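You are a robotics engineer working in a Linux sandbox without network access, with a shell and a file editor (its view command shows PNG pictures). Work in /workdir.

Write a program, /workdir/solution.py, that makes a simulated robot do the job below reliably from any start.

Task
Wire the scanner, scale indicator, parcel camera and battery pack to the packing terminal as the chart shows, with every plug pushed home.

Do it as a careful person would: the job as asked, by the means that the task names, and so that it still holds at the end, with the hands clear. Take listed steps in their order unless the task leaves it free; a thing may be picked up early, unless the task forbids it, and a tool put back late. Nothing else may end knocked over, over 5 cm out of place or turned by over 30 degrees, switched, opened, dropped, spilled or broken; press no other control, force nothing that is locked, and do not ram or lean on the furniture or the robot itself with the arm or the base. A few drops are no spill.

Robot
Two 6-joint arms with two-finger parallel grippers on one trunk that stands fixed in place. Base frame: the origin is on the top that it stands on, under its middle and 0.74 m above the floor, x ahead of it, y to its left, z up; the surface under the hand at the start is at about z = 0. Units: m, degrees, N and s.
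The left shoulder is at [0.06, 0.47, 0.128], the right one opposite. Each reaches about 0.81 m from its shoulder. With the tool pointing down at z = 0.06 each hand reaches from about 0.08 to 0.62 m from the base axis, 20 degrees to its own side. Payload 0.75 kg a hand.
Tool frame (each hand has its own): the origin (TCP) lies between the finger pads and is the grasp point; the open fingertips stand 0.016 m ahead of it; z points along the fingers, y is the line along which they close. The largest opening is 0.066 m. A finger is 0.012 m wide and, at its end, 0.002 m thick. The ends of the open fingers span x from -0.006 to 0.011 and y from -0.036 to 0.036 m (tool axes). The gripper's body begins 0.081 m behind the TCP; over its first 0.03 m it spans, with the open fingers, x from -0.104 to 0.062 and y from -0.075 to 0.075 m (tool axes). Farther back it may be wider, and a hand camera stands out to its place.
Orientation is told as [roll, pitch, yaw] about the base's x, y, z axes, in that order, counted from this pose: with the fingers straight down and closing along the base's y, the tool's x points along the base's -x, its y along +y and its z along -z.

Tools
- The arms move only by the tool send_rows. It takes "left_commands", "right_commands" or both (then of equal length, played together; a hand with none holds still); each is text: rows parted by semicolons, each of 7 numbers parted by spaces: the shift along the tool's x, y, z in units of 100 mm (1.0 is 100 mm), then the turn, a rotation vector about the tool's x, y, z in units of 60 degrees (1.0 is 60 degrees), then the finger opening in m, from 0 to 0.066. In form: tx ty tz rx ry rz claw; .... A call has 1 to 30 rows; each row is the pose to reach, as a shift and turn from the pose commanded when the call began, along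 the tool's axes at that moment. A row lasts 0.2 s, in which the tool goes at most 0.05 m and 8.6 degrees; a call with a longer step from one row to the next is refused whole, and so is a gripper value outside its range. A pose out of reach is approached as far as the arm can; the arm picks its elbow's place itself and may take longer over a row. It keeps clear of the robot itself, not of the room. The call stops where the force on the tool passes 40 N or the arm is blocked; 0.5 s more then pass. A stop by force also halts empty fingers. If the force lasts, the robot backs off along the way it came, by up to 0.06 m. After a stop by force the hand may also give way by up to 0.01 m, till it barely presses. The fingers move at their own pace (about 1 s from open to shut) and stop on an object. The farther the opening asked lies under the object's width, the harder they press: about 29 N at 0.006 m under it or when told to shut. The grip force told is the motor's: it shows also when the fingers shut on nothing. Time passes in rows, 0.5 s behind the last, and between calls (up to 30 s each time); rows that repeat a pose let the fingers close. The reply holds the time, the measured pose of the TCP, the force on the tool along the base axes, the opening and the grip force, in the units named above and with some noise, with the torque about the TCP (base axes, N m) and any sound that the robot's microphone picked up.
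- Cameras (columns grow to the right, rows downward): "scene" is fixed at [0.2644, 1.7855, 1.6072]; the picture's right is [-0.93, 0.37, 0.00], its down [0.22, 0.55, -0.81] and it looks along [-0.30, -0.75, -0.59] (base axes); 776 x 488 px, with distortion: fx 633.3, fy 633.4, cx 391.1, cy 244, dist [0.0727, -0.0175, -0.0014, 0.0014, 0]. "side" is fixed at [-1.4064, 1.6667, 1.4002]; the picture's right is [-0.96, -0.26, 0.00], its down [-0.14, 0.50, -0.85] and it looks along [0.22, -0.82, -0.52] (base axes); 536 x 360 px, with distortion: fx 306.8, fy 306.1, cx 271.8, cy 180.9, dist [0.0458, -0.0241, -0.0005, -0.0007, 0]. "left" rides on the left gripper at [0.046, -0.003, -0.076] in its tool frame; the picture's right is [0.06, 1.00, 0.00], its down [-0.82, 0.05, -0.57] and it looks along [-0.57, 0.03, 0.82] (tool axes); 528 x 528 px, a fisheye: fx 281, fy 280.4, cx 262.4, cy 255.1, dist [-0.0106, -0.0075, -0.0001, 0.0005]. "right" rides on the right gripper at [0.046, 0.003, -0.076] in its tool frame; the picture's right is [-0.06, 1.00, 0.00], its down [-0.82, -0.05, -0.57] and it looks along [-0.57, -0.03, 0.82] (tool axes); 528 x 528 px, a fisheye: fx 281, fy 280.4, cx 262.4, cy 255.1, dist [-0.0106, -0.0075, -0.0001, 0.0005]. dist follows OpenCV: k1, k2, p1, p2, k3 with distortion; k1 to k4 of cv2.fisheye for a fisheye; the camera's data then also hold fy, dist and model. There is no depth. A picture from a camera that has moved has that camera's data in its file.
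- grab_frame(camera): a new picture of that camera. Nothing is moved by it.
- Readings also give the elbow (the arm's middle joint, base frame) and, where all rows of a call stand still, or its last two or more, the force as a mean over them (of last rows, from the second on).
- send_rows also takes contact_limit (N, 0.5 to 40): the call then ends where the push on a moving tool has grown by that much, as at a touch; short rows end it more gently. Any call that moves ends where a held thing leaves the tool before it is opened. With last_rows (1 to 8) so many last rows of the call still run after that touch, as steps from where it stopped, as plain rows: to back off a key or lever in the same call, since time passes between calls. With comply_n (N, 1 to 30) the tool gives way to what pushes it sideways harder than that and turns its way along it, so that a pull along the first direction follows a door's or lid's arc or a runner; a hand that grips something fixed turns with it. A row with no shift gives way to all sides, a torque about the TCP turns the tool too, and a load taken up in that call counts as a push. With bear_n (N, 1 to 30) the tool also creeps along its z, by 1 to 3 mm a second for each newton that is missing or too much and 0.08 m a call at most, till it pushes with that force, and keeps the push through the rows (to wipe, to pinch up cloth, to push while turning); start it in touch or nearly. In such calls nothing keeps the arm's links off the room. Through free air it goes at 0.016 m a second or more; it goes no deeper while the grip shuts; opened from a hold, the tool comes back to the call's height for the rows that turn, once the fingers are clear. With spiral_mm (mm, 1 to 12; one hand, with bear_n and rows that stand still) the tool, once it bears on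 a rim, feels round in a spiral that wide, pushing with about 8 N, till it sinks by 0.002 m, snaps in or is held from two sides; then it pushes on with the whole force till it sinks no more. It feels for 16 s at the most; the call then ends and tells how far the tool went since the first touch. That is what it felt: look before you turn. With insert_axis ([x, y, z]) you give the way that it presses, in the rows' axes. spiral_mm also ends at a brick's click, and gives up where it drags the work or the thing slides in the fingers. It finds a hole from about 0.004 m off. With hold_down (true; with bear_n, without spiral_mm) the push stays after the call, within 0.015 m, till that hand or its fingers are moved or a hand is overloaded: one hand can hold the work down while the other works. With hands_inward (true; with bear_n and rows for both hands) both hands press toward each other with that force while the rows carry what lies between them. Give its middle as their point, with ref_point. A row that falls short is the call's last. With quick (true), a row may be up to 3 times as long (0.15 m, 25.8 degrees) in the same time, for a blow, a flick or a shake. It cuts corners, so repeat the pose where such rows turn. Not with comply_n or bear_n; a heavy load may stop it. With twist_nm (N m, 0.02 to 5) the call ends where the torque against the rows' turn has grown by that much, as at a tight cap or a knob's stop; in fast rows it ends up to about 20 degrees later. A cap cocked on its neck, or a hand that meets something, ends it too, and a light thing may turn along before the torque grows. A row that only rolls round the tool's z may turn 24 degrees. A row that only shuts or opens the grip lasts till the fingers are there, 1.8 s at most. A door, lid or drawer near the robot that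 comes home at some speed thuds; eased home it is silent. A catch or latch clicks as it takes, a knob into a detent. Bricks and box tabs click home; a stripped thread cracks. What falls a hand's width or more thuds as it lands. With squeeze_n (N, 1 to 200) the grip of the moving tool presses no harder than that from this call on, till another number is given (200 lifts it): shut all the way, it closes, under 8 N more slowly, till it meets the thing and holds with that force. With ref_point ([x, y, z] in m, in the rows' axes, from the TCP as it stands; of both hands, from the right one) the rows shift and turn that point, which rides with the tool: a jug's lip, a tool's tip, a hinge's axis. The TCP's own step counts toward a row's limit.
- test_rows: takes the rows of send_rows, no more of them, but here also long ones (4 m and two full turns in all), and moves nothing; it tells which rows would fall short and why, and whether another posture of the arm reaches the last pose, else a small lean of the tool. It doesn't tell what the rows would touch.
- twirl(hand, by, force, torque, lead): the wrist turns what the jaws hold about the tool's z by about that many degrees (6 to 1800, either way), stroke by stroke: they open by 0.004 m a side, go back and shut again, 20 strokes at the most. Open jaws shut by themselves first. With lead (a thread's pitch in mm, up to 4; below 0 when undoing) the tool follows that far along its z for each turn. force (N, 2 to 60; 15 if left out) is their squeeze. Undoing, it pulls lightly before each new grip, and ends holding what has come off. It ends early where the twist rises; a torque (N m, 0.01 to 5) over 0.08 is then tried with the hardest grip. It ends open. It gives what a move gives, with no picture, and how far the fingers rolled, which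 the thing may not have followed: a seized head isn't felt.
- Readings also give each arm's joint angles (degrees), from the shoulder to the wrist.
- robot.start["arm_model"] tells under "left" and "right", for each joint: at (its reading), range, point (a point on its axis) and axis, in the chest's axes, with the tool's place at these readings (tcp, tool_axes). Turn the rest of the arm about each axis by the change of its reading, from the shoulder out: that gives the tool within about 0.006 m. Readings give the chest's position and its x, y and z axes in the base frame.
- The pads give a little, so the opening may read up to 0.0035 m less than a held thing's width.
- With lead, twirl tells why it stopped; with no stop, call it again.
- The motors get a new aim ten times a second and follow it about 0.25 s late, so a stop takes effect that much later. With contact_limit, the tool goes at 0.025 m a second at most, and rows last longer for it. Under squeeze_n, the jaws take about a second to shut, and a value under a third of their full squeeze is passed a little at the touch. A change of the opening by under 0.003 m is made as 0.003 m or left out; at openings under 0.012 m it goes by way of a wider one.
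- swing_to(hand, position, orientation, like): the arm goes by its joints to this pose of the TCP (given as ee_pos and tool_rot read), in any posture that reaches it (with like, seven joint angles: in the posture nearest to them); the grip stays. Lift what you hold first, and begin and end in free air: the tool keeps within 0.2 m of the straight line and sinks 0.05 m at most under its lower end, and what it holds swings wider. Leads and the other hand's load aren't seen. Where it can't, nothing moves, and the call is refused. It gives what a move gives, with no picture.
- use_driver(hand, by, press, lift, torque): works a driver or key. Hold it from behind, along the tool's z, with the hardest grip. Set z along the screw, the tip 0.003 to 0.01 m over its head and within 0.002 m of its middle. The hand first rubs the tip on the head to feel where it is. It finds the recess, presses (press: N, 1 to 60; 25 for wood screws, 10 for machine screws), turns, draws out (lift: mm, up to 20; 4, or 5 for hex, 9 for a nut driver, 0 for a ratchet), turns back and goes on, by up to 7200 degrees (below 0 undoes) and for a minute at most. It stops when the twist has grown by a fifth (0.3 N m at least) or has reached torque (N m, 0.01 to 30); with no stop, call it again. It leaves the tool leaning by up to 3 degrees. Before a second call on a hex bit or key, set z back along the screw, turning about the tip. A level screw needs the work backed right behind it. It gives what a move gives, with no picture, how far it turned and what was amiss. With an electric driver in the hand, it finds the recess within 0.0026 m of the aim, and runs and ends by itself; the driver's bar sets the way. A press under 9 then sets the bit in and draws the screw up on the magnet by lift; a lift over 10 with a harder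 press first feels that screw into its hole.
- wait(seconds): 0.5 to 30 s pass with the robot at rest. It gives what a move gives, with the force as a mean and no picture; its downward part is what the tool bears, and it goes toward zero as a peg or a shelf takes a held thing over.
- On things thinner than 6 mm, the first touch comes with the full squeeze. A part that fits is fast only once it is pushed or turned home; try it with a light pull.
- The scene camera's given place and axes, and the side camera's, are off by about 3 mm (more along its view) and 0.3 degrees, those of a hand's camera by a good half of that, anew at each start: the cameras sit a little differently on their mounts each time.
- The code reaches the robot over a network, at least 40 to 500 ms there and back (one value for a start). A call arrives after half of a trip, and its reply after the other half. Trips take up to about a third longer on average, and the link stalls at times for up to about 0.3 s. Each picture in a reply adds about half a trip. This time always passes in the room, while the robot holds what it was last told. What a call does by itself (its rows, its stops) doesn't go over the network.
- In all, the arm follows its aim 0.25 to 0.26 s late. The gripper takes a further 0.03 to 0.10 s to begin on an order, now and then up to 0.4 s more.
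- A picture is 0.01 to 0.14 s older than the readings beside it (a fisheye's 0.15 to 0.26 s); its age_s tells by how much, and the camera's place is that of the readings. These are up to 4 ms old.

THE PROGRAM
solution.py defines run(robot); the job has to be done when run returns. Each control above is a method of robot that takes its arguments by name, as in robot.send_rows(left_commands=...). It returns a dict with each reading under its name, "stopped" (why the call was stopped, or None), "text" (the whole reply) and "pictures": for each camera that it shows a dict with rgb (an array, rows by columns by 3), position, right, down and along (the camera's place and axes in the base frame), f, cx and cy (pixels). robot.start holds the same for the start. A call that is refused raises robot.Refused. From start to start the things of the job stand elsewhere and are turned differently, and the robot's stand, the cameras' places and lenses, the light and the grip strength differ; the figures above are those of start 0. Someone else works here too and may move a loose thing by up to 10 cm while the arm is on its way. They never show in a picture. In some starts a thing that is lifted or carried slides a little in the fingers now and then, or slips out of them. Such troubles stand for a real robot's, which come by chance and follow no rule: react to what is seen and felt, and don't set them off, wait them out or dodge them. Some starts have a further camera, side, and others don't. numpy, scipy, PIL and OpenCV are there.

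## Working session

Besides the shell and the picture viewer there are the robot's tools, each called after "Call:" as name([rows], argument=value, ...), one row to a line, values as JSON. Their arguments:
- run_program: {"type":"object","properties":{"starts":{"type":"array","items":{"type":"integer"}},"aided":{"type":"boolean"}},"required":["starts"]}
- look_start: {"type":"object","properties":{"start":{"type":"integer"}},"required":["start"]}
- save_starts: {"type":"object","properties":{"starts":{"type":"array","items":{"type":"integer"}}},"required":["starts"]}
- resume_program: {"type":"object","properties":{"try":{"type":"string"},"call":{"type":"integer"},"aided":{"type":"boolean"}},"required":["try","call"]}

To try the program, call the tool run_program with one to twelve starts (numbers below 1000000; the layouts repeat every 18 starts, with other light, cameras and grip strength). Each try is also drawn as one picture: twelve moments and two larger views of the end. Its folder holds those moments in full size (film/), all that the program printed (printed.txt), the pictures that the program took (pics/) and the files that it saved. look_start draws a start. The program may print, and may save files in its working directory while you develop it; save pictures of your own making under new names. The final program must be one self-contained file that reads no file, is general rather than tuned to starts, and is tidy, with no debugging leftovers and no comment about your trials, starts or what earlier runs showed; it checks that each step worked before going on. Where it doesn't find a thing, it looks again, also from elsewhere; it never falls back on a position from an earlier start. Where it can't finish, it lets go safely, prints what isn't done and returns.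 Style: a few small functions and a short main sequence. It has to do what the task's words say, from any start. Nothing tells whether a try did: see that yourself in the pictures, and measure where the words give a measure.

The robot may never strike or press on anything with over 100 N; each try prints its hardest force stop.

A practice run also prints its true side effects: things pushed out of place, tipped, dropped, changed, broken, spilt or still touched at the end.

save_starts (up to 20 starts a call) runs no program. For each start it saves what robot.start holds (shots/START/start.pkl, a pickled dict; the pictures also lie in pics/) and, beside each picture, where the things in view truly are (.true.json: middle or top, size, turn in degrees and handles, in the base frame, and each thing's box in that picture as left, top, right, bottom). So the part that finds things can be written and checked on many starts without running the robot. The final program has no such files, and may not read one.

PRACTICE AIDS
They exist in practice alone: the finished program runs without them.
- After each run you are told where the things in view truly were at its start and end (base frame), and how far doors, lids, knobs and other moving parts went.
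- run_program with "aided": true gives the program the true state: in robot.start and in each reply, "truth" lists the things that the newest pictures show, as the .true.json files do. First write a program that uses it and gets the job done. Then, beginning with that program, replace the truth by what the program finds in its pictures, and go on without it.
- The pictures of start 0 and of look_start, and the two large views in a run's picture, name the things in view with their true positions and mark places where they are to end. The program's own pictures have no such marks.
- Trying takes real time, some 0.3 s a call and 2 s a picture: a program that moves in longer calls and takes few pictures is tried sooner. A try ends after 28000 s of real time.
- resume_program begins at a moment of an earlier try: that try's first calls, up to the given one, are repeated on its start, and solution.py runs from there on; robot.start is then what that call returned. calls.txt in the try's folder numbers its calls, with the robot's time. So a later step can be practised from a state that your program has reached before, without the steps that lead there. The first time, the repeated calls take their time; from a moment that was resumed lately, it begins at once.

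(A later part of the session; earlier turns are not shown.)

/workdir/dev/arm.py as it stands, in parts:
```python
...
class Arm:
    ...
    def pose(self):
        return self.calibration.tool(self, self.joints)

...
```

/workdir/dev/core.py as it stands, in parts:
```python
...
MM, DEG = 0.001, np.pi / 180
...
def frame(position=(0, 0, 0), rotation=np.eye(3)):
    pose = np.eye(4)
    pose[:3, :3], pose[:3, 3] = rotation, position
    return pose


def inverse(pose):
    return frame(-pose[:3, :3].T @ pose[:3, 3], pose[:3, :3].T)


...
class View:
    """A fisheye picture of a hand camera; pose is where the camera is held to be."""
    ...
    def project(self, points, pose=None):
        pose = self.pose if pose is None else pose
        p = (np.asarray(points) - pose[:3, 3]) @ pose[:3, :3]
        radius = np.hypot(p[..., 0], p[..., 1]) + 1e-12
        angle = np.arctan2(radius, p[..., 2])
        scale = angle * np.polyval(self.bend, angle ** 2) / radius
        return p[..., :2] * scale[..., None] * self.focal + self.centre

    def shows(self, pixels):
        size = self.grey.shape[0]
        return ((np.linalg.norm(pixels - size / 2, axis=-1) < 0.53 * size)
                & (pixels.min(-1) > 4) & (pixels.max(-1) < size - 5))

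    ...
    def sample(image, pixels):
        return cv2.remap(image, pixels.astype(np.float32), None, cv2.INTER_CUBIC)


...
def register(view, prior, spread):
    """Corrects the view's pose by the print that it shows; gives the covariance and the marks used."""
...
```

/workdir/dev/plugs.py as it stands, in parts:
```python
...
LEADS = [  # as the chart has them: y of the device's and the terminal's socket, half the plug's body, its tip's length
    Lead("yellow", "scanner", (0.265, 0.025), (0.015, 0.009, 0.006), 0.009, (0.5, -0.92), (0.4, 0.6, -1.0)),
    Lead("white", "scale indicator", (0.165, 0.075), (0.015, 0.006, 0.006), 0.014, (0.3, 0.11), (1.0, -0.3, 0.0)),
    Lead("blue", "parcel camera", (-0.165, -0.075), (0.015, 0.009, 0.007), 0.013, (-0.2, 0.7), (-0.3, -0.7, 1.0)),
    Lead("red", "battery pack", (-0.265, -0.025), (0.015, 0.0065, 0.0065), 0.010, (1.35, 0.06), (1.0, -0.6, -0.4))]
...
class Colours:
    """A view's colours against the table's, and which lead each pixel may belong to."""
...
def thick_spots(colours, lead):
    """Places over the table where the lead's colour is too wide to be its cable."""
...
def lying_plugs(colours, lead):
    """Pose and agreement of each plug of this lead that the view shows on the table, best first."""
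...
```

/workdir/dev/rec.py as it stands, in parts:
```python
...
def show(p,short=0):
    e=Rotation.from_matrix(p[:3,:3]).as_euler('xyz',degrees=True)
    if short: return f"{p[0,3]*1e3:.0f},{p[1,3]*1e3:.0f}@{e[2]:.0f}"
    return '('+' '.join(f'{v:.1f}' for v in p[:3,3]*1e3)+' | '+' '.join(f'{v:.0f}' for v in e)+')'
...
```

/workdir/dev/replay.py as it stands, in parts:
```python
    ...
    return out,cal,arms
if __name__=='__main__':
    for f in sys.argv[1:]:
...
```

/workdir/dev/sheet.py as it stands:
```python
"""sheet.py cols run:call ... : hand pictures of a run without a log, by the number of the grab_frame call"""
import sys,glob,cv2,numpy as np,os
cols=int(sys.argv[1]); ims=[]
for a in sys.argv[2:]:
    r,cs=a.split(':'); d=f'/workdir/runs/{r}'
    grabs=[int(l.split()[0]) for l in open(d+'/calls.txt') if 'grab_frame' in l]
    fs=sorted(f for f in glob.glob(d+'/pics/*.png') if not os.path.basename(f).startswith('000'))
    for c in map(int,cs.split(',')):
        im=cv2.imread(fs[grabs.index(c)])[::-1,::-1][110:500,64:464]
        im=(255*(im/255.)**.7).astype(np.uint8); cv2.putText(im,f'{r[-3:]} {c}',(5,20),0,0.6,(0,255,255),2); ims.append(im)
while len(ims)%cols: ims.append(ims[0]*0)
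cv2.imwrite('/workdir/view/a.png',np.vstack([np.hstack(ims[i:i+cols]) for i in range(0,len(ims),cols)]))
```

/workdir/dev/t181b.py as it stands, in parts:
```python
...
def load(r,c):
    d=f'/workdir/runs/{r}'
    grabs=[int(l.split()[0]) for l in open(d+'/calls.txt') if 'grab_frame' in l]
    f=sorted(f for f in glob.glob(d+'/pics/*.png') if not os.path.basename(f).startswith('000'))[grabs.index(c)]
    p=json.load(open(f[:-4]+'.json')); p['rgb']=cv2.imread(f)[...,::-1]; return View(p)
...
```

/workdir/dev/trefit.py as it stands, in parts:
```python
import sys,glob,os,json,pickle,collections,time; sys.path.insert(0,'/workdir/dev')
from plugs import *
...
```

Call:
run_program(starts=[360,361,362,363,364,365,366,367,368])

```text
start 360: the program ran to its end; ended at 437 s after 307 calls; force stops 2, the hardest at 40 N; side effects: none; picture: runs/029_start360/film.png
truly, at the start (base frame, m): yellow lead middle [0.276, 0.386, 0.003]; yellow plug middle [0.395, 0.37, 0.006], turned -119.0 degrees; yellow plug middle [0.353, 0.295, 0.006], turned -119.0 degrees; white lead middle [0.219, 0.161, 0.003]; white plug middle [0.33, 0.21, 0.006], turned -87.0 degrees; white plug middle [0.335, 0.124, 0.006], turned -87.0 degrees; blue lead middle [0.193, 0.053, 0.003]; blue plug middle [0.314, 0.041, 0.007], turned -116.0 degrees; blue plug middle [0.276, -0.036, 0.007], turned -116.0 degrees; red lead middle [0.211, -0.229, 0.003]; red plug middle [0.277, -0.129, 0.007], turned -55.0 degrees; red plug middle [0.327, -0.2, 0.007], turned -55.0 degrees; wiring chart middle [0.633, 0.001, 0.165], turned -88.0 degrees; short divider strip middle [0.33, -0.35, 0.033], turned -90.0 degrees; short divider strip middle [0.374, -0.35, 0.033], turned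 -90.0 degrees; long divider strip middle [0.286, -0.35, 0.033], turned -90.0 degrees
truly, at the end (base frame, m): yellow lead middle [0.312, 0.215, 0.02]; yellow plug middle [0.407, 0.335, 0.032], turned -90.0 degrees; yellow plug middle [0.407, 0.095, 0.032], turned -90.0 degrees; white lead middle [0.298, 0.191, 0.015]; white plug middle [0.41, 0.235, 0.032], turned -90.0 degrees; white plug middle [0.41, 0.145, 0.032], turned -90.0 degrees; blue lead middle [0.298, -0.051, 0.015]; blue plug middle [0.409, -0.005, 0.032], turned -90.0 degrees; blue plug middle [0.409, -0.095, 0.032], turned -90.0 degrees; red lead middle [0.312, -0.075, 0.02]; red plug middle [0.408, 0.045, 0.032], turned -90.0 degrees; red plug middle [0.408, -0.195, 0.032], turned -90.0 degrees; long divider strip middle [0.286, -0.35, 0.033], turned -90.0 degrees; short divider strip middle [0.33, -0.35, 0.033], turned -90.0 degrees; long divider strip middle [0.242, -0.35, 0.033], turned -90.0 degrees; short divider strip middle [0.374, -0.35, 0.033], turned -90.0 degrees
All four leads are wired, with every plug home.

start 361: the program ran to its end; ended at 494 s after 318 calls; force stops 0; side effects: none; picture: runs/029_start361/film.png
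truly, at the start (base frame, m): yellow lead middle [0.246, 0.325, 0.003]; yellow plug middle [0.365, 0.313, 0.006], turned -117.0 degrees; yellow plug middle [0.326, 0.237, 0.006], turned -117.0 degrees; white lead middle [0.272, 0.052, 0.004]; white plug middle [0.34, 0.154, 0.006], turned -56.0 degrees; white plug middle [0.388, 0.082, 0.006], turned -53.0 degrees; blue lead middle [0.32, -0.004, 0.003]; blue plug middle [0.439, 0.021, 0.007], turned -99.0 degrees; blue plug middle [0.425, -0.064, 0.007], turned -99.0 degrees; red lead middle [0.24, -0.189, 0.003]; red plug middle [0.346, -0.133, 0.007], turned -84.0 degrees; red plug middle [0.356, -0.218, 0.007], turned -84.0 degrees; long divider strip middle [0.336, -0.35, 0.033], turned -90.0 degrees; short divider strip middle [0.38, -0.35, 0.033], turned -90.0 degrees; long divider strip middle [0.292, -0.35, 0.033], turned -90.0 degrees; short divider strip middle [0.424, -0.35, 0.033], turned -90.0 degrees
truly, at the end (base frame, m): yellow lead middle [0.362, 0.215, 0.021]; yellow plug middle [0.457, 0.335, 0.032], turned -90.0 degrees; yellow plug middle [0.457, 0.095, 0.032], turned -90.0 degrees; white lead middle [0.348, 0.191, 0.015]; white plug middle [0.46, 0.235, 0.032], turned -90.0 degrees; white plug middle [0.46, 0.145, 0.032], turned -90.0 degrees; blue lead middle [0.348, -0.051, 0.015]; blue plug middle [0.459, -0.005, 0.032], turned -90.0 degrees; red lead middle [0.362, -0.074, 0.02]; red plug middle [0.458, 0.045, 0.032], turned -90.0 degrees; long divider strip middle [0.292, -0.35, 0.033], turned -90.0 degrees; long divider strip middle [0.336, -0.35, 0.033], turned -90.0 degrees; short divider strip middle [0.38, -0.35, 0.033], turned -90.0 degrees; strip stand middle [0.358,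 -0.35, 0.011], turned -90.0 degrees; short divider strip middle [0.424, -0.35, 0.033], turned -90.0 degrees; ink carton middle [0.358, -0.55, 0.025], turned -90.0 degrees
All four leads are wired, with every plug home.

start 362: the program ran to its end; ended at 511 s after 306 calls; force stops 0; side effects: none; picture: runs/029_start362/film.png
truly, at the start (base frame, m): yellow lead middle [0.278, 0.344, 0.003]; yellow plug middle [0.397, 0.357, 0.006], turned -105.0 degrees; yellow plug middle [0.375, 0.274, 0.006], turned -105.0 degrees; white lead middle [0.306, 0.121, 0.003]; white plug middle [0.413, 0.179, 0.006], turned -82.0 degrees; white plug middle [0.425, 0.094, 0.006], turned -82.0 degrees; blue lead middle [0.268, -0.012, 0.003]; blue plug middle [0.383, 0.029, 0.007], turned -92.0 degrees; blue plug middle [0.38, -0.057, 0.007], turned -91.0 degrees; red lead middle [0.268, -0.073, 0.004]; red plug middle [0.374, -0.019, 0.007], turned -86.0 degrees; red plug middle [0.383, -0.104, 0.007], turned -84.0 degrees; long divider strip middle [0.336, -0.35, 0.033], turned -90.0 degrees; short divider strip middle [0.38, -0.35, 0.033], turned -90.0 degrees; long divider strip middle [0.292, -0.35, 0.033], turned -90.0 degrees; short divider strip middle [0.424, -0.35, 0.033], turned -90.0 degrees
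truly, at the end (base frame, m): yellow lead middle [0.362, 0.216, 0.02]; yellow plug middle [0.457, 0.335, 0.032], turned -90.0 degrees; yellow plug middle [0.457, 0.095, 0.032], turned -90.0 degrees; white lead middle [0.348, 0.191, 0.015]; white plug middle [0.46, 0.235, 0.032], turned -90.0 degrees; white plug middle [0.46, 0.145, 0.032], turned -90.0 degrees; blue lead middle [0.348, -0.051, 0.015]; blue plug middle [0.459, -0.005, 0.032], turned -90.0 degrees; blue plug middle [0.46, -0.095, 0.032], turned -90.0 degrees; red lead middle [0.362, -0.074, 0.02]; red plug middle [0.458, 0.045, 0.032], turned -90.0 degrees; red plug middle [0.458, -0.195, 0.032], turned -90.0 degrees; long divider strip middle [0.292, -0.35, 0.033], turned -90.0 degrees; long divider strip middle [0.336, -0.35, 0.033], turned -90.0 degrees; short divider strip middle [0.38, -0.35, 0.033], turned -90.0 degrees; strip stand middle [0.358, -0.35, 0.011], turned -90.0 degrees
All four leads are wired, with every plug home.

start 363: the program ran to its end; ended at 420 s after 326 calls; force stops 1, the hardest at 40 N; side effects: none; picture: runs/029_start363/film.png
truly, at the start (base frame, m): yellow lead middle [0.28, 0.267, 0.003]; yellow plug middle [0.374, 0.34, 0.006], turned -74.0 degrees; yellow plug middle [0.399, 0.258, 0.006], turned -74.0 degrees; white lead middle [0.269, 0.22, 0.005]; white plug middle [0.391, 0.194, 0.006], turned -119.0 degrees; white plug middle [0.342, 0.129, 0.006], turned -118.0 degrees; blue lead middle [0.325, -0.013, 0.003]; blue plug middle [0.416, 0.067, 0.007], turned -70.0 degrees; blue plug middle [0.446, -0.014, 0.007], turned -70.0 degrees; red lead middle [0.231, -0.174, 0.003]; red plug middle [0.329, -0.105, 0.007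], turned -76.0 degrees; red plug middle [0.35, -0.189, 0.007], turned -76.0 degrees; long divider strip middle [0.336, -0.35, 0.033], turned -90.0 degrees; short divider strip middle [0.38, -0.35, 0.033], turned -90.0 degrees; long divider strip middle [0.292, -0.35, 0.033], turned -90.0 degrees; short divider strip middle [0.424, -0.35, 0.033], turned -90.0 degrees
truly, at the end (base frame, m): yellow lead middle [0.362, 0.215, 0.021]; yellow plug middle [0.457, 0.335, 0.032], turned -90.0 degrees; yellow plug middle [0.457, 0.095, 0.032], turned -90.0 degrees; white lead middle [0.348, 0.191, 0.015]; white plug middle [0.46, 0.235, 0.032], turned -90.0 degrees; white plug middle [0.46, 0.145, 0.032], turned -90.0 degrees; blue lead middle [0.348, -0.051, 0.015]; blue plug middle [0.459, -0.005, 0.032], turned -90.0 degrees; blue plug middle [0.459, -0.095, 0.032], turned -90.0 degrees; red lead middle [0.362, -0.075, 0.02]; red plug middle [0.458, 0.045, 0.032], turned -90.0 degrees; red plug middle [0.458, -0.195, 0.032], turned -90.0 degrees; long divider strip middle [0.292, -0.35, 0.033], turned -90.0 degrees; long divider strip middle [0.336, -0.35, 0.033], turned -90.0 degrees; short divider strip middle [0.38, -0.35, 0.033], turned -90.0 degrees; strip stand middle [0.358, -0.35, 0.011], turned -90.0 degrees
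All four leads are wired, with every plug home.

start 364: the program ran to its end; ended at 477 s after 367 calls; force stops 1, the hardest at 40 N; side effects: none; picture: runs/029_start364/film.png
truly, at the start (base frame, m): yellow lead middle [0.209, 0.226, 0.004]; yellow plug middle [0.329, 0.221, 0.006], turned -112.0 degrees; yellow plug middle [0.293, 0.144, 0.006], turned -114.0 degrees; white lead middle [0.317, 0.207, 0.003]; white plug middle [0.439, 0.206, 0.006], turned -111.0 degrees; white plug middle [0.407, 0.125, 0.006], turned -112.0 degrees; blue lead middle [0.24, 0.037, 0.003]; blue plug middle [0.361, 0.049, 0.007], turned -105.0 degrees; blue plug middle [0.338, -0.034, 0.007], turned -105.0 degrees; red lead middle [0.306, -0.08, 0.003]; red plug middle [0.428, -0.064, 0.007], turned -107.0 degrees; red plug middle [0.402, -0.146, 0.007], turned -107.0 degrees; long divider strip middle [0.292, -0.35, 0.033], turned -90.0 degrees; long divider strip middle [0.336, -0.35, 0.033], turned -90.0 degrees; short divider strip middle [0.38, -0.35, 0.033], turned -90.0 degrees; strip stand middle [0.358, -0.35, 0.011], turned -90.0 degrees
truly, at the end (base frame, m): yellow lead middle [0.362, 0.216, 0.02]; yellow plug middle [0.457, 0.335, 0.032], turned -90.0 degrees; yellow plug middle [0.457, 0.095, 0.032], turned -90.0 degrees; white lead middle [0.348, 0.191, 0.015]; white plug middle [0.46, 0.235, 0.032], turned -90.0 degrees; white plug middle [0.46, 0.145, 0.032], turned -90.0 degrees; blue lead middle [0.348, -0.051, 0.016]; blue plug middle [0.459, -0.005, 0.032], turned -90.0 degrees; blue plug middle [0.459, -0.095, 0.032], turned -90.0 degrees; red lead middle [0.362, -0.077, 0.021]; red plug middle [0.458, 0.045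, 0.032], turned -90.0 degrees; red plug middle [0.458, -0.195, 0.032], turned -90.0 degrees; long divider strip middle [0.292, -0.35, 0.033], turned -90.0 degrees; long divider strip middle [0.336, -0.35, 0.033], turned -90.0 degrees; short divider strip middle [0.38, -0.35, 0.033], turned -90.0 degrees; strip stand middle [0.358, -0.35, 0.011], turned -90.0 degrees
Trying anew: the left arm stopped: stopped in row 7 (left hand): the held thing left the tool; the commanded pose is now the measured one
Trying anew: a cable lies too near the yellow plug
All four leads are wired, with every plug home.

start 365: the program ran to its end; ended at 449 s after 348 calls; force stops 1, the hardest at 40 N; side effects: none; picture: runs/029_start365/film.png
truly, at the start (base frame, m): yellow lead middle [0.299, 0.444, 0.003]; yellow plug middle [0.417, 0.463, 0.006], turned -102.0 degrees; yellow plug middle [0.399, 0.379, 0.006], turned -102.0 degrees; white lead middle [0.243, 0.109, 0.004]; white plug middle [0.348, 0.175, 0.006], turned -83.0 degrees; white plug middle [0.362, 0.081, 0.006], turned -78.0 degrees; blue lead middle [0.319, 0.058, 0.003]; blue plug middle [0.409, 0.131, 0.007], turned -79.0 degrees; blue plug middle [0.446, 0.051, 0.007], turned -72.0 degrees; red lead middle [0.294, -0.118, 0.003]; red plug middle [0.399, -0.061, 0.007], turned -83.0 degrees; red plug middle [0.41, -0.146, 0.007], turned -83.0 degrees; ink carton middle [0.358, -0.45, 0.025], turned -90.0 degrees; green ink bottle middle [0.431, -0.59, 0.04], turned -110.0 degrees; blue ink bottle middle [0.357, -0.59, 0.04], turned -110.0 degrees; green ink bottle middle [0.283, -0.59, 0.04], turned -90.0 degrees
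truly, at the end (base frame, m): yellow lead middle [0.362, 0.315, 0.021]; yellow plug middle [0.457, 0.435, 0.032], turned -89.0 degrees; yellow plug middle [0.457, 0.195, 0.032], turned -90.0 degrees; white lead middle [0.348, 0.291, 0.015]; white plug middle [0.46, 0.335, 0.032], turned -90.0 degrees; white plug middle [0.46, 0.245, 0.032], turned -90.0 degrees; blue lead middle [0.348, 0.049, 0.015]; blue plug middle [0.459, 0.095, 0.032], turned -90.0 degrees; blue plug middle [0.459, 0.005, 0.032], turned -90.0 degrees; red lead middle [0.362, 0.026, 0.021]; red plug middle [0.458, 0.145, 0.032], turned -90.0 degrees; red plug middle [0.458, -0.095, 0.032], turned -90.0 degrees; ink carton middle [0.358, -0.45, 0.025], turned -90.0 degrees; long divider strip middle [0.292, -0.25, 0.033], turned -90.0 degrees; long divider strip middle [0.336, -0.25, 0.033], turned -90.0 degrees; short divider strip middle [0.38, -0.25, 0.033], turned -90.0 degrees
All four leads are wired, with every plug home.

start 366: the program ran to its end; ended at 457 s after 351 calls; force stops 0; side effects: none; picture: runs/029_start366/film.png
truly, at the start (base frame, m): yellow lead middle [0.173, 0.263, 0.004]; yellow plug middle [0.29, 0.284, 0.006], turned -102.0 degrees; yellow plug middle [0.274, 0.199, 0.006], turned -101.0 degrees; white lead middle [0.288, 0.275, 0.003]; white plug middle [0.407, 0.255, 0.006], turned -120.0 degrees; white plug middle [0.364, 0.181, 0.006], turned -120.0 degrees; blue lead middle [0.317, 0.023, 0.003]; blue plug middle [0.394, 0.117, 0.007], turned -60.0 degrees; blue plug middle [0.436, 0.042, 0.007], turned -60.0 degrees; red lead middle [0.327, -0.125, 0.003]; red plug middle [0.395, -0.027, 0.007], turned -56.0 degrees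; red plug middle [0.443, -0.098, 0.007], turned -56.0 degrees; long divider strip middle [0.336, -0.3, 0.033], turned -90.0 degrees; short divider strip middle [0.38, -0.3, 0.033], turned -90.0 degrees; long divider strip middle [0.292, -0.3, 0.033], turned -90.0 degrees; short divider strip middle [0.424, -0.3, 0.033], turned -90.0 degrees
truly, at the end (base frame, m): yellow lead middle [0.362, 0.266, 0.021]; yellow plug middle [0.457, 0.385, 0.032], turned -90.0 degrees; yellow plug middle [0.457, 0.145, 0.032], turned -90.0 degrees; white lead middle [0.348, 0.241, 0.015]; white plug middle [0.46, 0.285, 0.032], turned -90.0 degrees; white plug middle [0.46, 0.195, 0.032], turned -90.0 degrees; blue lead middle [0.348, -0.001, 0.015]; blue plug middle [0.459, 0.045, 0.032], turned -90.0 degrees; blue plug middle [0.459, -0.045, 0.032], turned -90.0 degrees; red lead middle [0.362, -0.024, 0.02]; red plug middle [0.458, 0.095, 0.032], turned -90.0 degrees; red plug middle [0.458, -0.145, 0.032], turned -90.0 degrees; long divider strip middle [0.292, -0.3, 0.033], turned -90.0 degrees; long divider strip middle [0.336, -0.3, 0.033], turned -90.0 degrees; short divider strip middle [0.38, -0.3, 0.033], turned -90.0 degrees; strip stand middle [0.358, -0.3, 0.011], turned -90.0 degrees
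All four leads are wired, with every plug home.

start 367: the program ran to its end; ended at 444 s after 343 calls; force stops 0; side effects: none; picture: runs/029_start367/film.png
truly, at the start (base frame, m): yellow lead middle [0.316, 0.368, 0.003]; yellow plug middle [0.435, 0.37, 0.006], turned -110.0 degrees; yellow plug middle [0.405, 0.289, 0.006], turned -110.0 degrees; white lead middle [0.249, 0.156, 0.003]; white plug middle [0.363, 0.199, 0.006], turned -90.0 degrees; white plug middle [0.362, 0.113, 0.006], turned -90.0 degrees; blue lead middle [0.274, 0.051, 0.003]; blue plug middle [0.395, 0.05, 0.007], turned -111.0 degrees; blue plug middle [0.364, -0.03, 0.007], turned -111.0 degrees; red lead middle [0.347, -0.251, 0.003]; red plug middle [0.443, -0.185, 0.007], turned -73.0 degrees; red plug middle [0.468, -0.267, 0.007], turned -73.0 degrees; long divider strip middle [0.336, -0.35, 0.033], turned -90.0 degrees; short divider strip middle [0.38, -0.35, 0.033], turned -90.0 degrees; long divider strip middle [0.292, -0.35, 0.033], turned -90.0 degrees; short divider strip middle [0.424, -0.35, 0.033], turned -90.0 degrees
truly, at the end (base frame, m): yellow lead middle [0.362, 0.216, 0.021]; yellow plug middle [0.457, 0.335, 0.032], turned -90.0 degrees; yellow plug middle [0.457, 0.095, 0.032], turned -90.0 degrees; white lead middle [0.348, 0.191, 0.015]; white plug middle [0.46, 0.235, 0.032], turned -90.0 degrees; white plug middle [0.46, 0.145, 0.032], turned -90.0 degrees; blue lead middle [0.348, -0.051, 0.015]; blue plug middle [0.459, -0.005, 0.032], turned -90.0 degrees; blue plug middle [0.459, -0.095, 0.032], turned -90.0 degrees; red lead middle [0.363, -0.072, 0.02]; red plug middle [0.458, 0.045, 0.032], turned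 -90.0 degrees; red plug middle [0.458, -0.195, 0.032], turned -90.0 degrees; long divider strip middle [0.292, -0.35, 0.033], turned -90.0 degrees; long divider strip middle [0.336, -0.35, 0.033], turned -90.0 degrees; short divider strip middle [0.38, -0.35, 0.033], turned -90.0 degrees; strip stand middle [0.358, -0.35, 0.011], turned -90.0 degrees
All four leads are wired, with every plug home.

start 368: the program ran to its end; ended at 552 s after 372 calls; force stops 0; side effects: none; picture: runs/029_start368/film.png
truly, at the start (base frame, m): yellow lead middle [0.31, 0.241, 0.003]; yellow plug middle [0.396, 0.324, 0.006], turned -67.0 degrees; yellow plug middle [0.43, 0.245, 0.006], turned -67.0 degrees; white lead middle [0.24, 0.113, 0.003]; white plug middle [0.353, 0.156, 0.006], turned -90.0 degrees; white plug middle [0.353, 0.07, 0.006], turned -90.0 degrees; blue lead middle [0.302, 0.006, 0.003]; blue plug middle [0.421, 0.025, 0.007], turned -102.0 degrees; blue plug middle [0.404, -0.06, 0.007], turned -102.0 degrees; red lead middle [0.323, -0.193, 0.003]; red plug middle [0.411, -0.112, 0.007], turned -69.0 degrees; red plug middle [0.442, -0.192, 0.007], turned -69.0 degrees; long divider strip middle [0.336, -0.35, 0.033], turned -90.0 degrees; short divider strip middle [0.38, -0.35, 0.033], turned -90.0 degrees; long divider strip middle [0.292, -0.35, 0.033], turned -90.0 degrees; short divider strip middle [0.424, -0.35, 0.033], turned -90.0 degrees
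truly, at the end (base frame, m): yellow lead middle [0.362, 0.215, 0.021]; yellow plug middle [0.457, 0.335, 0.032], turned -90.0 degrees; yellow plug middle [0.457, 0.095, 0.032], turned -90.0 degrees; white lead middle [0.348, 0.191, 0.015]; white plug middle [0.46, 0.235, 0.032], turned -90.0 degrees; white plug middle [0.46, 0.145, 0.032], turned -90.0 degrees; blue lead middle [0.348, -0.051, 0.015]; blue plug middle [0.459, -0.005, 0.032], turned -90.0 degrees; blue plug middle [0.459, -0.095, 0.032], turned -90.0 degrees; red lead middle [0.362, -0.075, 0.02]; red plug middle [0.458, 0.045, 0.032], turned -90.0 degrees; red plug middle [0.458, -0.195, 0.032], turned -90.0 degrees; long divider strip middle [0.292, -0.35, 0.033], turned -90.0 degrees; long divider strip middle [0.336, -0.35, 0.033], turned -90.0 degrees; short divider strip middle [0.38, -0.35, 0.033], turned -90.0 degrees; strip stand middle [0.358, -0.35, 0.011], turned -90.0 degrees
Trying anew: the white plug isn't where it was
Trying anew: the white plug isn't where it was
All four leads are wired, with every plug home.
```

```bash
cd /workdir && for r in 029_start368 029_start364 029_start361; do echo; echo $r; awk '{printf "%s%s ", $1, substr($4,1,2)} END{print ""}' runs/$r/calls.txt | sed 's/[0-9]*se /./g' | fold -w 200; done
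```

```text
029_start368
1sw 2sw 3sw .5gr 6sw 7sw .9gr 10sw 11sw .13gr .15gr .17gr .19sw 20sw .22gr .24gr .26gr .28gr .30gr ..33gr .35gr .37gr ..........48gr ...52sw 53sw .55gr .57gr .59gr ..62gr .64gr .66gr .........76gr ...
80gr .82gr .84gr .86gr .88gr ..91gr .93gr ....98gr .100gr .102gr .104gr .106gr ..109gr .111gr .113gr .........123gr ...127sw 128sw .130gr .132gr .134gr .136gr .138gr ..141gr .143gr ....148gr .150gr .1
52gr .154gr ...158gr .160gr .162gr ..........173gr ...177gr .179gr .181gr .183sw 184sw .186gr .188gr .190gr .192gr .194gr .196gr ........205gr .207gr .209gr .211gr .213sw 214sw .216gr .218gr .220gr .2
22gr .224gr .226gr .228gr .230gr .........240gr .242gr .244gr .246gr ..249gr ..252gr .254gr .........264gr ...268gr .270sw 271sw .273gr .275gr ...279gr .281gr .283gr .........293gr ...297gr .299gr .30
1gr ..304gr .306gr .308gr ..........319gr ...323sw 324sw .326gr .328gr .330gr ..333gr .335gr .337gr ........346gr ...350sw 351sw .353gr .355gr .357gr .359gr .361sw 362sw .364gr .366gr .368gr .370gr .3
72sw 

029_start364
1sw 2sw 3sw .5gr 6sw 7sw .9gr 10sw 11sw .13gr .15gr .17gr .19sw 20sw .22gr .24gr .26gr .28gr .30gr ..33gr ....38sw 39sw .41gr .43gr .45gr .47gr .49sw 50sw .52gr .54gr .56gr .58gr .60gr ...........72gr
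 .74gr .76gr .78gr ..81gr .83gr .85gr ...........97gr ...101sw 102sw .104gr .106gr .108gr ..111gr .113gr .115gr ...........127gr ...131sw 132sw .134gr .136gr .138gr ..141gr .143gr .145gr ..........156
gr ...160sw 161sw .163gr .165gr .167gr .169gr .171gr ..174gr .176gr ....181gr .183gr .185gr .187gr ...191gr .193gr .195gr .........205gr ...209gr .211gr .213gr .215gr ..218gr .220gr .222gr ...........
234gr .....240gr ...244sw 245sw .247gr .249gr .251gr .253gr .255gr ..258gr .260gr ....265gr .267gr .269gr .271gr ...275gr .277gr .279gr ...........291gr ...295gr .297gr .299gr ...303gr .305gr .307gr .
.......316gr ...320gr .322sw 323sw .325gr .327gr ..330gr .332gr .334gr .........344gr ...348gr .350gr .352gr .354gr .356sw 357sw .359gr .361gr .363gr .365gr .367sw 

029_start361
1sw 2sw 3sw .5gr 6sw 7sw .9gr 10sw 11sw .13gr .15gr .17gr .19sw 20sw .22gr .24gr .26gr .28gr ..31gr .33gr .35gr ..........46gr ...50sw 51sw .53gr .55gr .57gr ..60gr .62gr .64gr ...........76gr ...80gr
 .82gr .84gr .86gr ..89gr .91gr ....96gr .98gr .100gr .102gr ..105gr .107gr .109gr ..........120gr ...124sw 125sw .127gr .129gr .131gr .133gr .135gr ..138gr .140gr ....145gr .147gr .149gr .151gr ....1
56gr .158gr .160gr ..........171gr ...175gr .177gr .179gr .181gr ..184gr .186gr .188gr ......195gr .197gr ...........209gr ...213gr .215gr .217gr ..220gr .222gr .224gr .........234gr ...238gr .240sw 2
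41sw .243gr .245gr ..248gr .250gr .252gr ..........263gr ...267sw 268sw .270gr .272gr .274gr ..277gr .279gr .281gr ..........292gr ...296sw 297sw .299gr .301gr .303gr .305gr .307sw 308sw .310gr .312gr
 .314gr .316gr .318sw 
```

```bash
cd /workdir && python dev/sheet.py 4 029_start368:179,181,209,211 029_start364:30,33,41,47 029_start361:299,301,303,305
```

```text
(no output)
```

View /workdir/view/a.png

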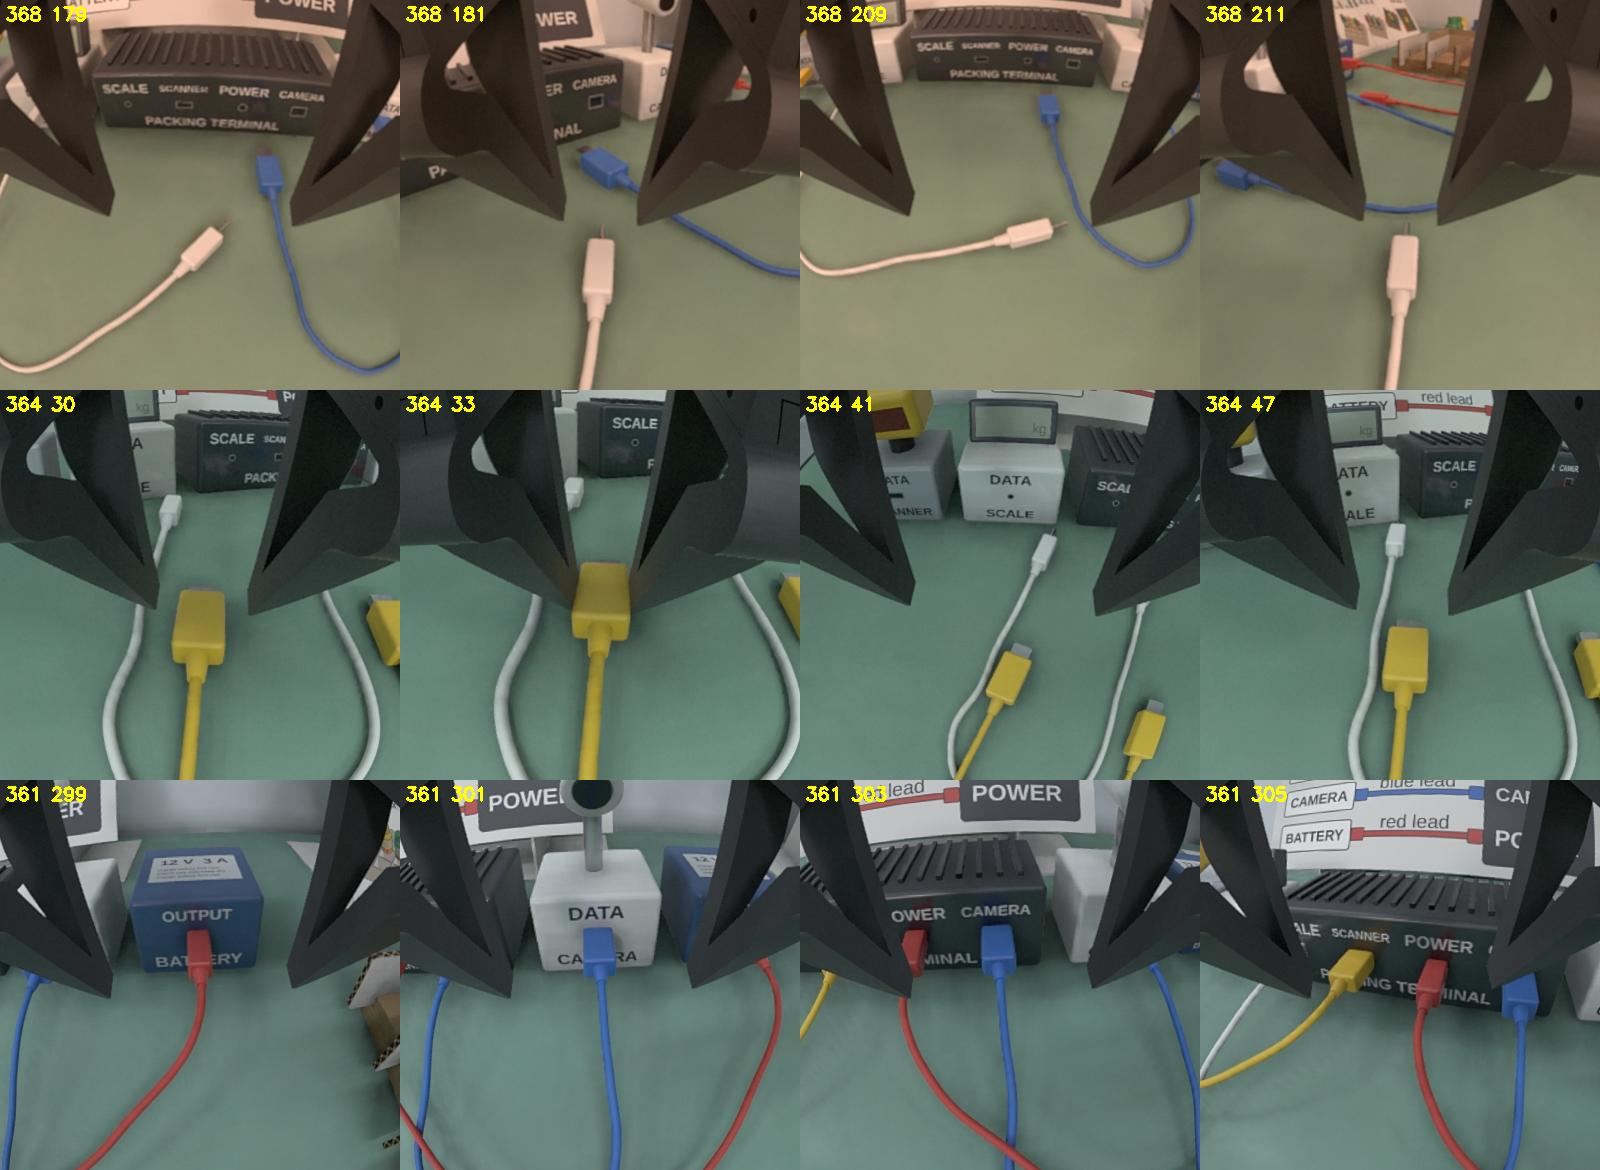

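```bash
cd /workdir && cat > dev/t368.py <<'E'
import sys,glob,os,json; sys.path.insert(0,'/workdir/dev')
from plugs import *
from rec import show
def load(r,c):
    d=f'/workdir/runs/{r}'
    grabs=[int(l.split()[0]) for l in open(d+'/calls.txt') if 'grab_frame' in l]
    f=sorted(f for f in glob.glob(d+'/pics/*.png') if not os.path.basename(f).startswith('000'))[grabs.index(c)]
    p=json.load(open(f[:-4]+'.json')); p['rgb']=cv2.imread(f)[...,::-1]; return View(p)
if __name__=='__main__':
    spread=np.diag(np.r_[[10*MM]*3,[3*DEG]*3]**2); ims=[]; fix=frame([-0.473,-0.07,0])
    for c in (179,181,209,211):
        v=load('029_start368',c); raw=v.pose; v.pose=fix@raw
        n=register(v,v.pose,spread)[1]
        if n>8: fix=v.pose@inverse(raw)
        col=Colours(v); w=LEADS[1]
        grid=np.mgrid[-0.3:-0.01:0.01,-0.4:0.4:0.01,0:1].reshape(3,-1).T; px=v.project(grid); t=v.sample(v.rgb,px[v.shows(px)][None])[0]; g=t[t[:,1]>1.2*t[:,0]+3]
        print(c,n,show(v.pose),len(t),len(g),np.median(t,0),np.median(g,0) if len(g) else None,'ref',(v.rgb/col.ratio)[264,264],[np.round(s*1e3) for s in thick_spots(col,w)],[(show(p,1),round(s,2)) for p,s in lying_plugs(col,w)])
        im=(255*(v.rgb[...,::-1]/255)**.7).astype(np.uint8).copy(); im[col.masks['white']>0]=(255,0,255); ims.append(im[::-1,::-1][110:500,64:464])
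    cv2.imwrite('/workdir/view/a.png',np.hstack(ims))
E
python dev/t368.py
```

```text
179 23 (-188.7 0.3 181.4 | 140 0 93) 1053 9 [94.5 92.3 66.5] [44.6 58.  89.8] ref [94.5 92.3 66.5] [array([-114.,    2.,    6.])] [('-117,3@-39', 1.0)]
181 5 (-177.8 44.8 109.4 | 122 1 55) 938 14 [62.6 48.9 41.2] [42.7 55.6 88.7] ref [62.6 48.9 41.2] [array([-34., -86.,   6.]), array([-80., -18.,   6.]), array([  -2., -316.,    6.]), array([-194., -252.,    6.])] [('-4,-314@90', 0.58), ('-192,-254@83', 0.41), ('-37,-82@-122', 0.28), ('-81,-18@101', 0.21)]
209 22 (-270.9 -13.5 181.1 | 140 -0 94) 1659 8 [87.3 86.7 63. ] [47.1 63.7 99.7] ref [87.3 86.7 63. ] [array([-290.,  -62.,    6.]), array([-190.,  260.,    6.]), array([-186.,  -26.,    6.]), array([-214.,  130.,    6.])] [('-186,-28@-72', 1.0), ('-191,255@-132', 0.22), ('-295,-65@50', 0.0), ('-212,129@70', 0.0)]
211 3 (-213.2 44.4 110.4 | 122 1 22) 1283 7 [75.2 57.9 47. ] [30.4 44.  70.2] ref [75.2 57.9 47. ] [array([-264., -352.,    6.]), array([-166., -190.,    6.]), array([-142., -326.,    6.])] [('-168,-196@-84', 0.64), ('-146,-311@162', 0.52), ('-262,-346@50', 0.45)]/workdir/dev/t368.py:17: RuntimeWarning: invalid value encountered in divide
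  print(c,n,show(v.pose),len(t),len(g),np.median(t,0),np.median(g,0) if len(g) else None,'ref',(v.rgb/col.ratio)[264,264],[np.round(s*1e3) for s in thick_spots(col,w)],[(show(p,1),round(s,2)) for p,s in lying_plugs(col,w)])
```

View /workdir/view/a.png

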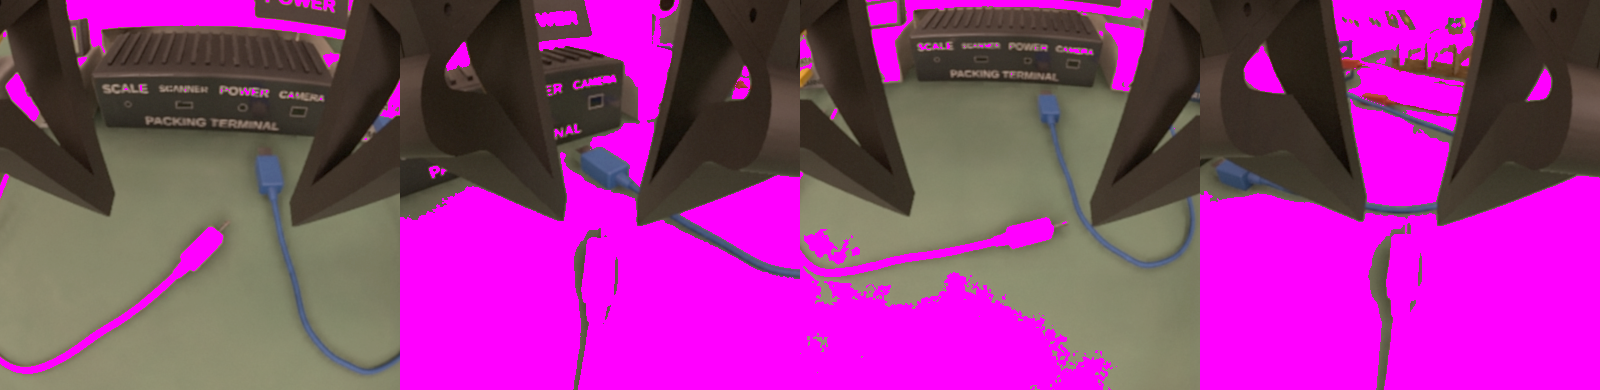

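```bash
cd /workdir && cat > dev/tref.py <<'E'
import sys,glob,os,json,collections; sys.path.insert(0,'/workdir/dev')
from plugs import *
grid=np.mgrid[-0.3:-0.01:0.01,-0.4:0.4:0.01,0:1].reshape(3,-1).T
def old(v):
    px=v.project(grid); t=v.sample(v.rgb,px[v.shows(px)][None])[0]; g=t[t[:,1]>1.2*t[:,0]+3]
    return np.median(g if len(g)>30 else t,axis=0)
def new(v):
    px=v.project(grid); t=v.sample(cv2.blur(v.rgb,(5,5)),px[v.shows(px)][None])[0]
    s=np.log(np.maximum(t,0)+10)@[-1,2,-1]
    return np.median(t[abs(s-np.percentile(s,85))<0.12],axis=0)
def foot(v): return np.median(v.rgb[60:170,150:380].reshape(-1,3),axis=0)
hue=lambda c:np.log(c[::2]/c[1])
row={0:(.423,.07),5:(.473,.17),6:(.473,.12),9:(.473,.17),10:(.473,.17),17:(.423,.17)}
for d in sorted(glob.glob('runs/02[1-35-9]_*')):
    n=int(d.split('start')[1]); fix=frame([*-np.array(row.get(n%18,(.473,.07))),0]); o=collections.defaultdict(list)
    for f in sorted(glob.glob(d+'/pics/*_left.png')+glob.glob(d+'/pics/*_right.png'))[4::2]:
        p=json.load(open(f[:-4]+'.json')); p['rgb']=cv2.imread(f)[...,::-1]; v=View(p); v.pose=fix@v.pose
        a,b,c=old(v),new(v),foot(v); o[f[-9:-4].strip('_')].append(np.r_[abs(hue(a)-hue(c)).max(),abs(hue(b)-hue(c)).max(),np.log(b[1]/a[1]),c])
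    for h,x in o.items():
        x=np.array(x); bad=(x[:,0]>.1).sum(),(x[:,1]>.1).sum()
        if any(bad) or abs(x[:,2]).max()>.2: print(d[5:],h,len(x),'hue off old/new',bad,x[:,:2].max(0).round(2),'bright new/old',np.percentile(x[:,2],[0,50,100]).round(2),np.median(x[:,3:],0).round())
E
timeout 570 python dev/tref.py
```

```text
021_start36 right 21 hue off old/new (np.int64(1), np.int64(0)) [0.1  0.07] bright new/old [0.   0.01 0.03] [67. 92. 85.]
021_start37 left 25 hue off old/new (np.int64(1), np.int64(0)) [0.19 0.07] bright new/old [-0.01  0.01  0.73] [55. 90. 86.]
021_start39 right 20 hue off old/new (np.int64(0), np.int64(1)) [0.09 0.13] bright new/old [0.   0.03 0.07] [ 70. 100.  96.]
021_start42 right 15 hue off old/new (np.int64(2), np.int64(3)) [0.2  0.16] bright new/old [-0.01  0.01  0.4 ] [60. 78. 69.]
021_start42 left 38 hue off old/new (np.int64(3), np.int64(4)) [0.27 0.27] bright new/old [-0.01  0.03  0.11] [44. 67. 63.]
021_start43 right 28 hue off old/new (np.int64(2), np.int64(2)) [0.2  0.19] bright new/old [-0.01  0.    0.03] [66. 90. 79.]
021_start47 right 28 hue off old/new (np.int64(1), np.int64(1)) [0.1 0.1] bright new/old [-0.01  0.02  0.04] [ 68. 100.  92.]
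021_start48 right 19 hue off old/new (np.int64(1), np.int64(1)) [0.14 0.11] bright new/old [-0.01  0.01  0.05] [51. 75. 69.]
021_start48 left 23 hue off old/new (np.int64(1), np.int64(1)) [0.11 0.11] bright new/old [-0.01  0.01  0.03] [52. 74. 64.]
021_start50 right 24 hue off old/new (np.int64(0), np.int64(0)) [0.09 0.08] bright new/old [-0.    0.02  0.27] [ 71. 108. 102.]
022_start59 right 11 hue off old/new (np.int64(1), np.int64(1)) [0.13 0.14] bright new/old [0.   0.01 0.04] [61. 89. 83.]
022_start77 right 10 hue off old/new (np.int64(1), np.int64(1)) [0.17 0.15] bright new/old [0.01 0.01 0.03] [ 70. 101.  94.]
022_start79 right 28 hue off old/new (np.int64(2), np.int64(1)) [0.17 0.17] bright new/old [-0.01  0.01  0.14] [64. 97. 93.]
022_start79 left 19 hue off old/new (np.int64(1), np.int64(0)) [0.22 0.08] bright new/old [-0.02  0.01  0.68] [52. 87. 82.]
023_start79 right 30 hue off old/new (np.int64(0), np.int64(1)) [0.1  0.14] bright new/old [-0.    0.01  0.09] [ 68. 101.  98.]
023_start79 left 17 hue off old/new (np.int64(2), np.int64(0)) [0.23 0.04] bright new/old [-0.01  0.03  0.68] [53. 89. 87.]
025_start123 left 31 hue off old/new (np.int64(1), np.int64(2)) [0.19 0.21] bright new/old [-0.01  0.    0.02] [58. 81. 73.]
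025_start124 right 22 hue off old/new (np.int64(1), np.int64(1)) [0.15 0.16] bright new/old [0.   0.01 0.04] [ 76. 104.  97.]
025_start124 left 38 hue off old/new (np.int64(1), np.int64(1)) [0.11 0.11] bright new/old [-0.01  0.01  0.07] [66. 94. 85.]
026_start182 right 23 hue off old/new (np.int64(1), np.int64(1)) [0.2  0.22] bright new/old [-0.01  0.01  0.07] [62. 87. 79.]
026_start186 right 15 hue off old/new (np.int64(3), np.int64(2)) [0.26 0.21] bright new/old [-0.16  0.01  0.06] [68. 90. 79.]
026_start186 left 34 hue off old/new (np.int64(1), np.int64(2)) [0.1  0.13] bright new/old [-0.04  0.    0.05] [60. 83. 76.]
026_start187 right 28 hue off old/new (np.int64(1), np.int64(1)) [0.16 0.14] bright new/old [-0.01  0.02  0.1 ] [63. 94. 88.]
027_start189 left 39 hue off old/new (np.int64(1), np.int64(0)) [0.35 0.07] bright new/old [0.   0.01 0.12] [59. 85. 77.]
027_start192 right 20 hue off old/new (np.int64(1), np.int64(1)) [0.15 0.16] bright new/old [0.   0.01 0.03] [64. 92. 84.]
027_start192 left 28 hue off old/new (np.int64(0), np.int64(1)) [0.1 0.1] bright new/old [-0.01  0.01  0.04] [66. 92. 82.]
027_start194 right 23 hue off old/new (np.int64(0), np.int64(0)) [0.05 0.07] bright new/old [0.   0.02 0.3 ] [47. 75. 81.]
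027_start195 left 31 hue off old/new (np.int64(2), np.int64(2)) [0.2  0.22] bright new/old [-0.01  0.    0.03] [65. 90. 79.]
027_start197 left 42 hue off old/new (np.int64(0), np.int64(1)) [0.08 0.1 ] bright new/old [-0.01  0.01  0.04] [52. 75. 66.]
029_start360 right 22 hue off old/new (np.int64(0), np.int64(1)) [0.09 0.1 ] bright new/old [-0.    0.01  0.1 ] [61. 91. 84.]
029_start362 right 22 hue off old/new (np.int64(1), np.int64(1)) [0.25 0.26] bright new/old [-0.    0.02  0.06] [60. 87. 84.]
029_start364 right 23 hue off old/new (np.int64(1), np.int64(1)) [0.12 0.14] bright new/old [-0.    0.01  0.04] [59. 82. 70.]
029_start366 right 14 hue off old/new (np.int64(2), np.int64(0)) [0.11 0.1 ] bright new/old [-0.01  0.01  0.07] [55. 76. 72.]
029_start367 right 28 hue off old/new (np.int64(1), np.int64(1)) [0.14 0.16] bright new/old [-0.01  0.02  0.09] [ 74. 103.  95.]
029_start368 right 23 hue off old/new (np.int64(1), np.int64(1)) [0.11 0.1 ] bright new/old [-0.    0.02  0.06] [66. 95. 87.]
029_start368 left 31 hue off old/new (np.int64(5), np.int64(0)) [0.29 0.05] bright new/old [-0.02  0.02  0.63] [96. 95. 68.]
```

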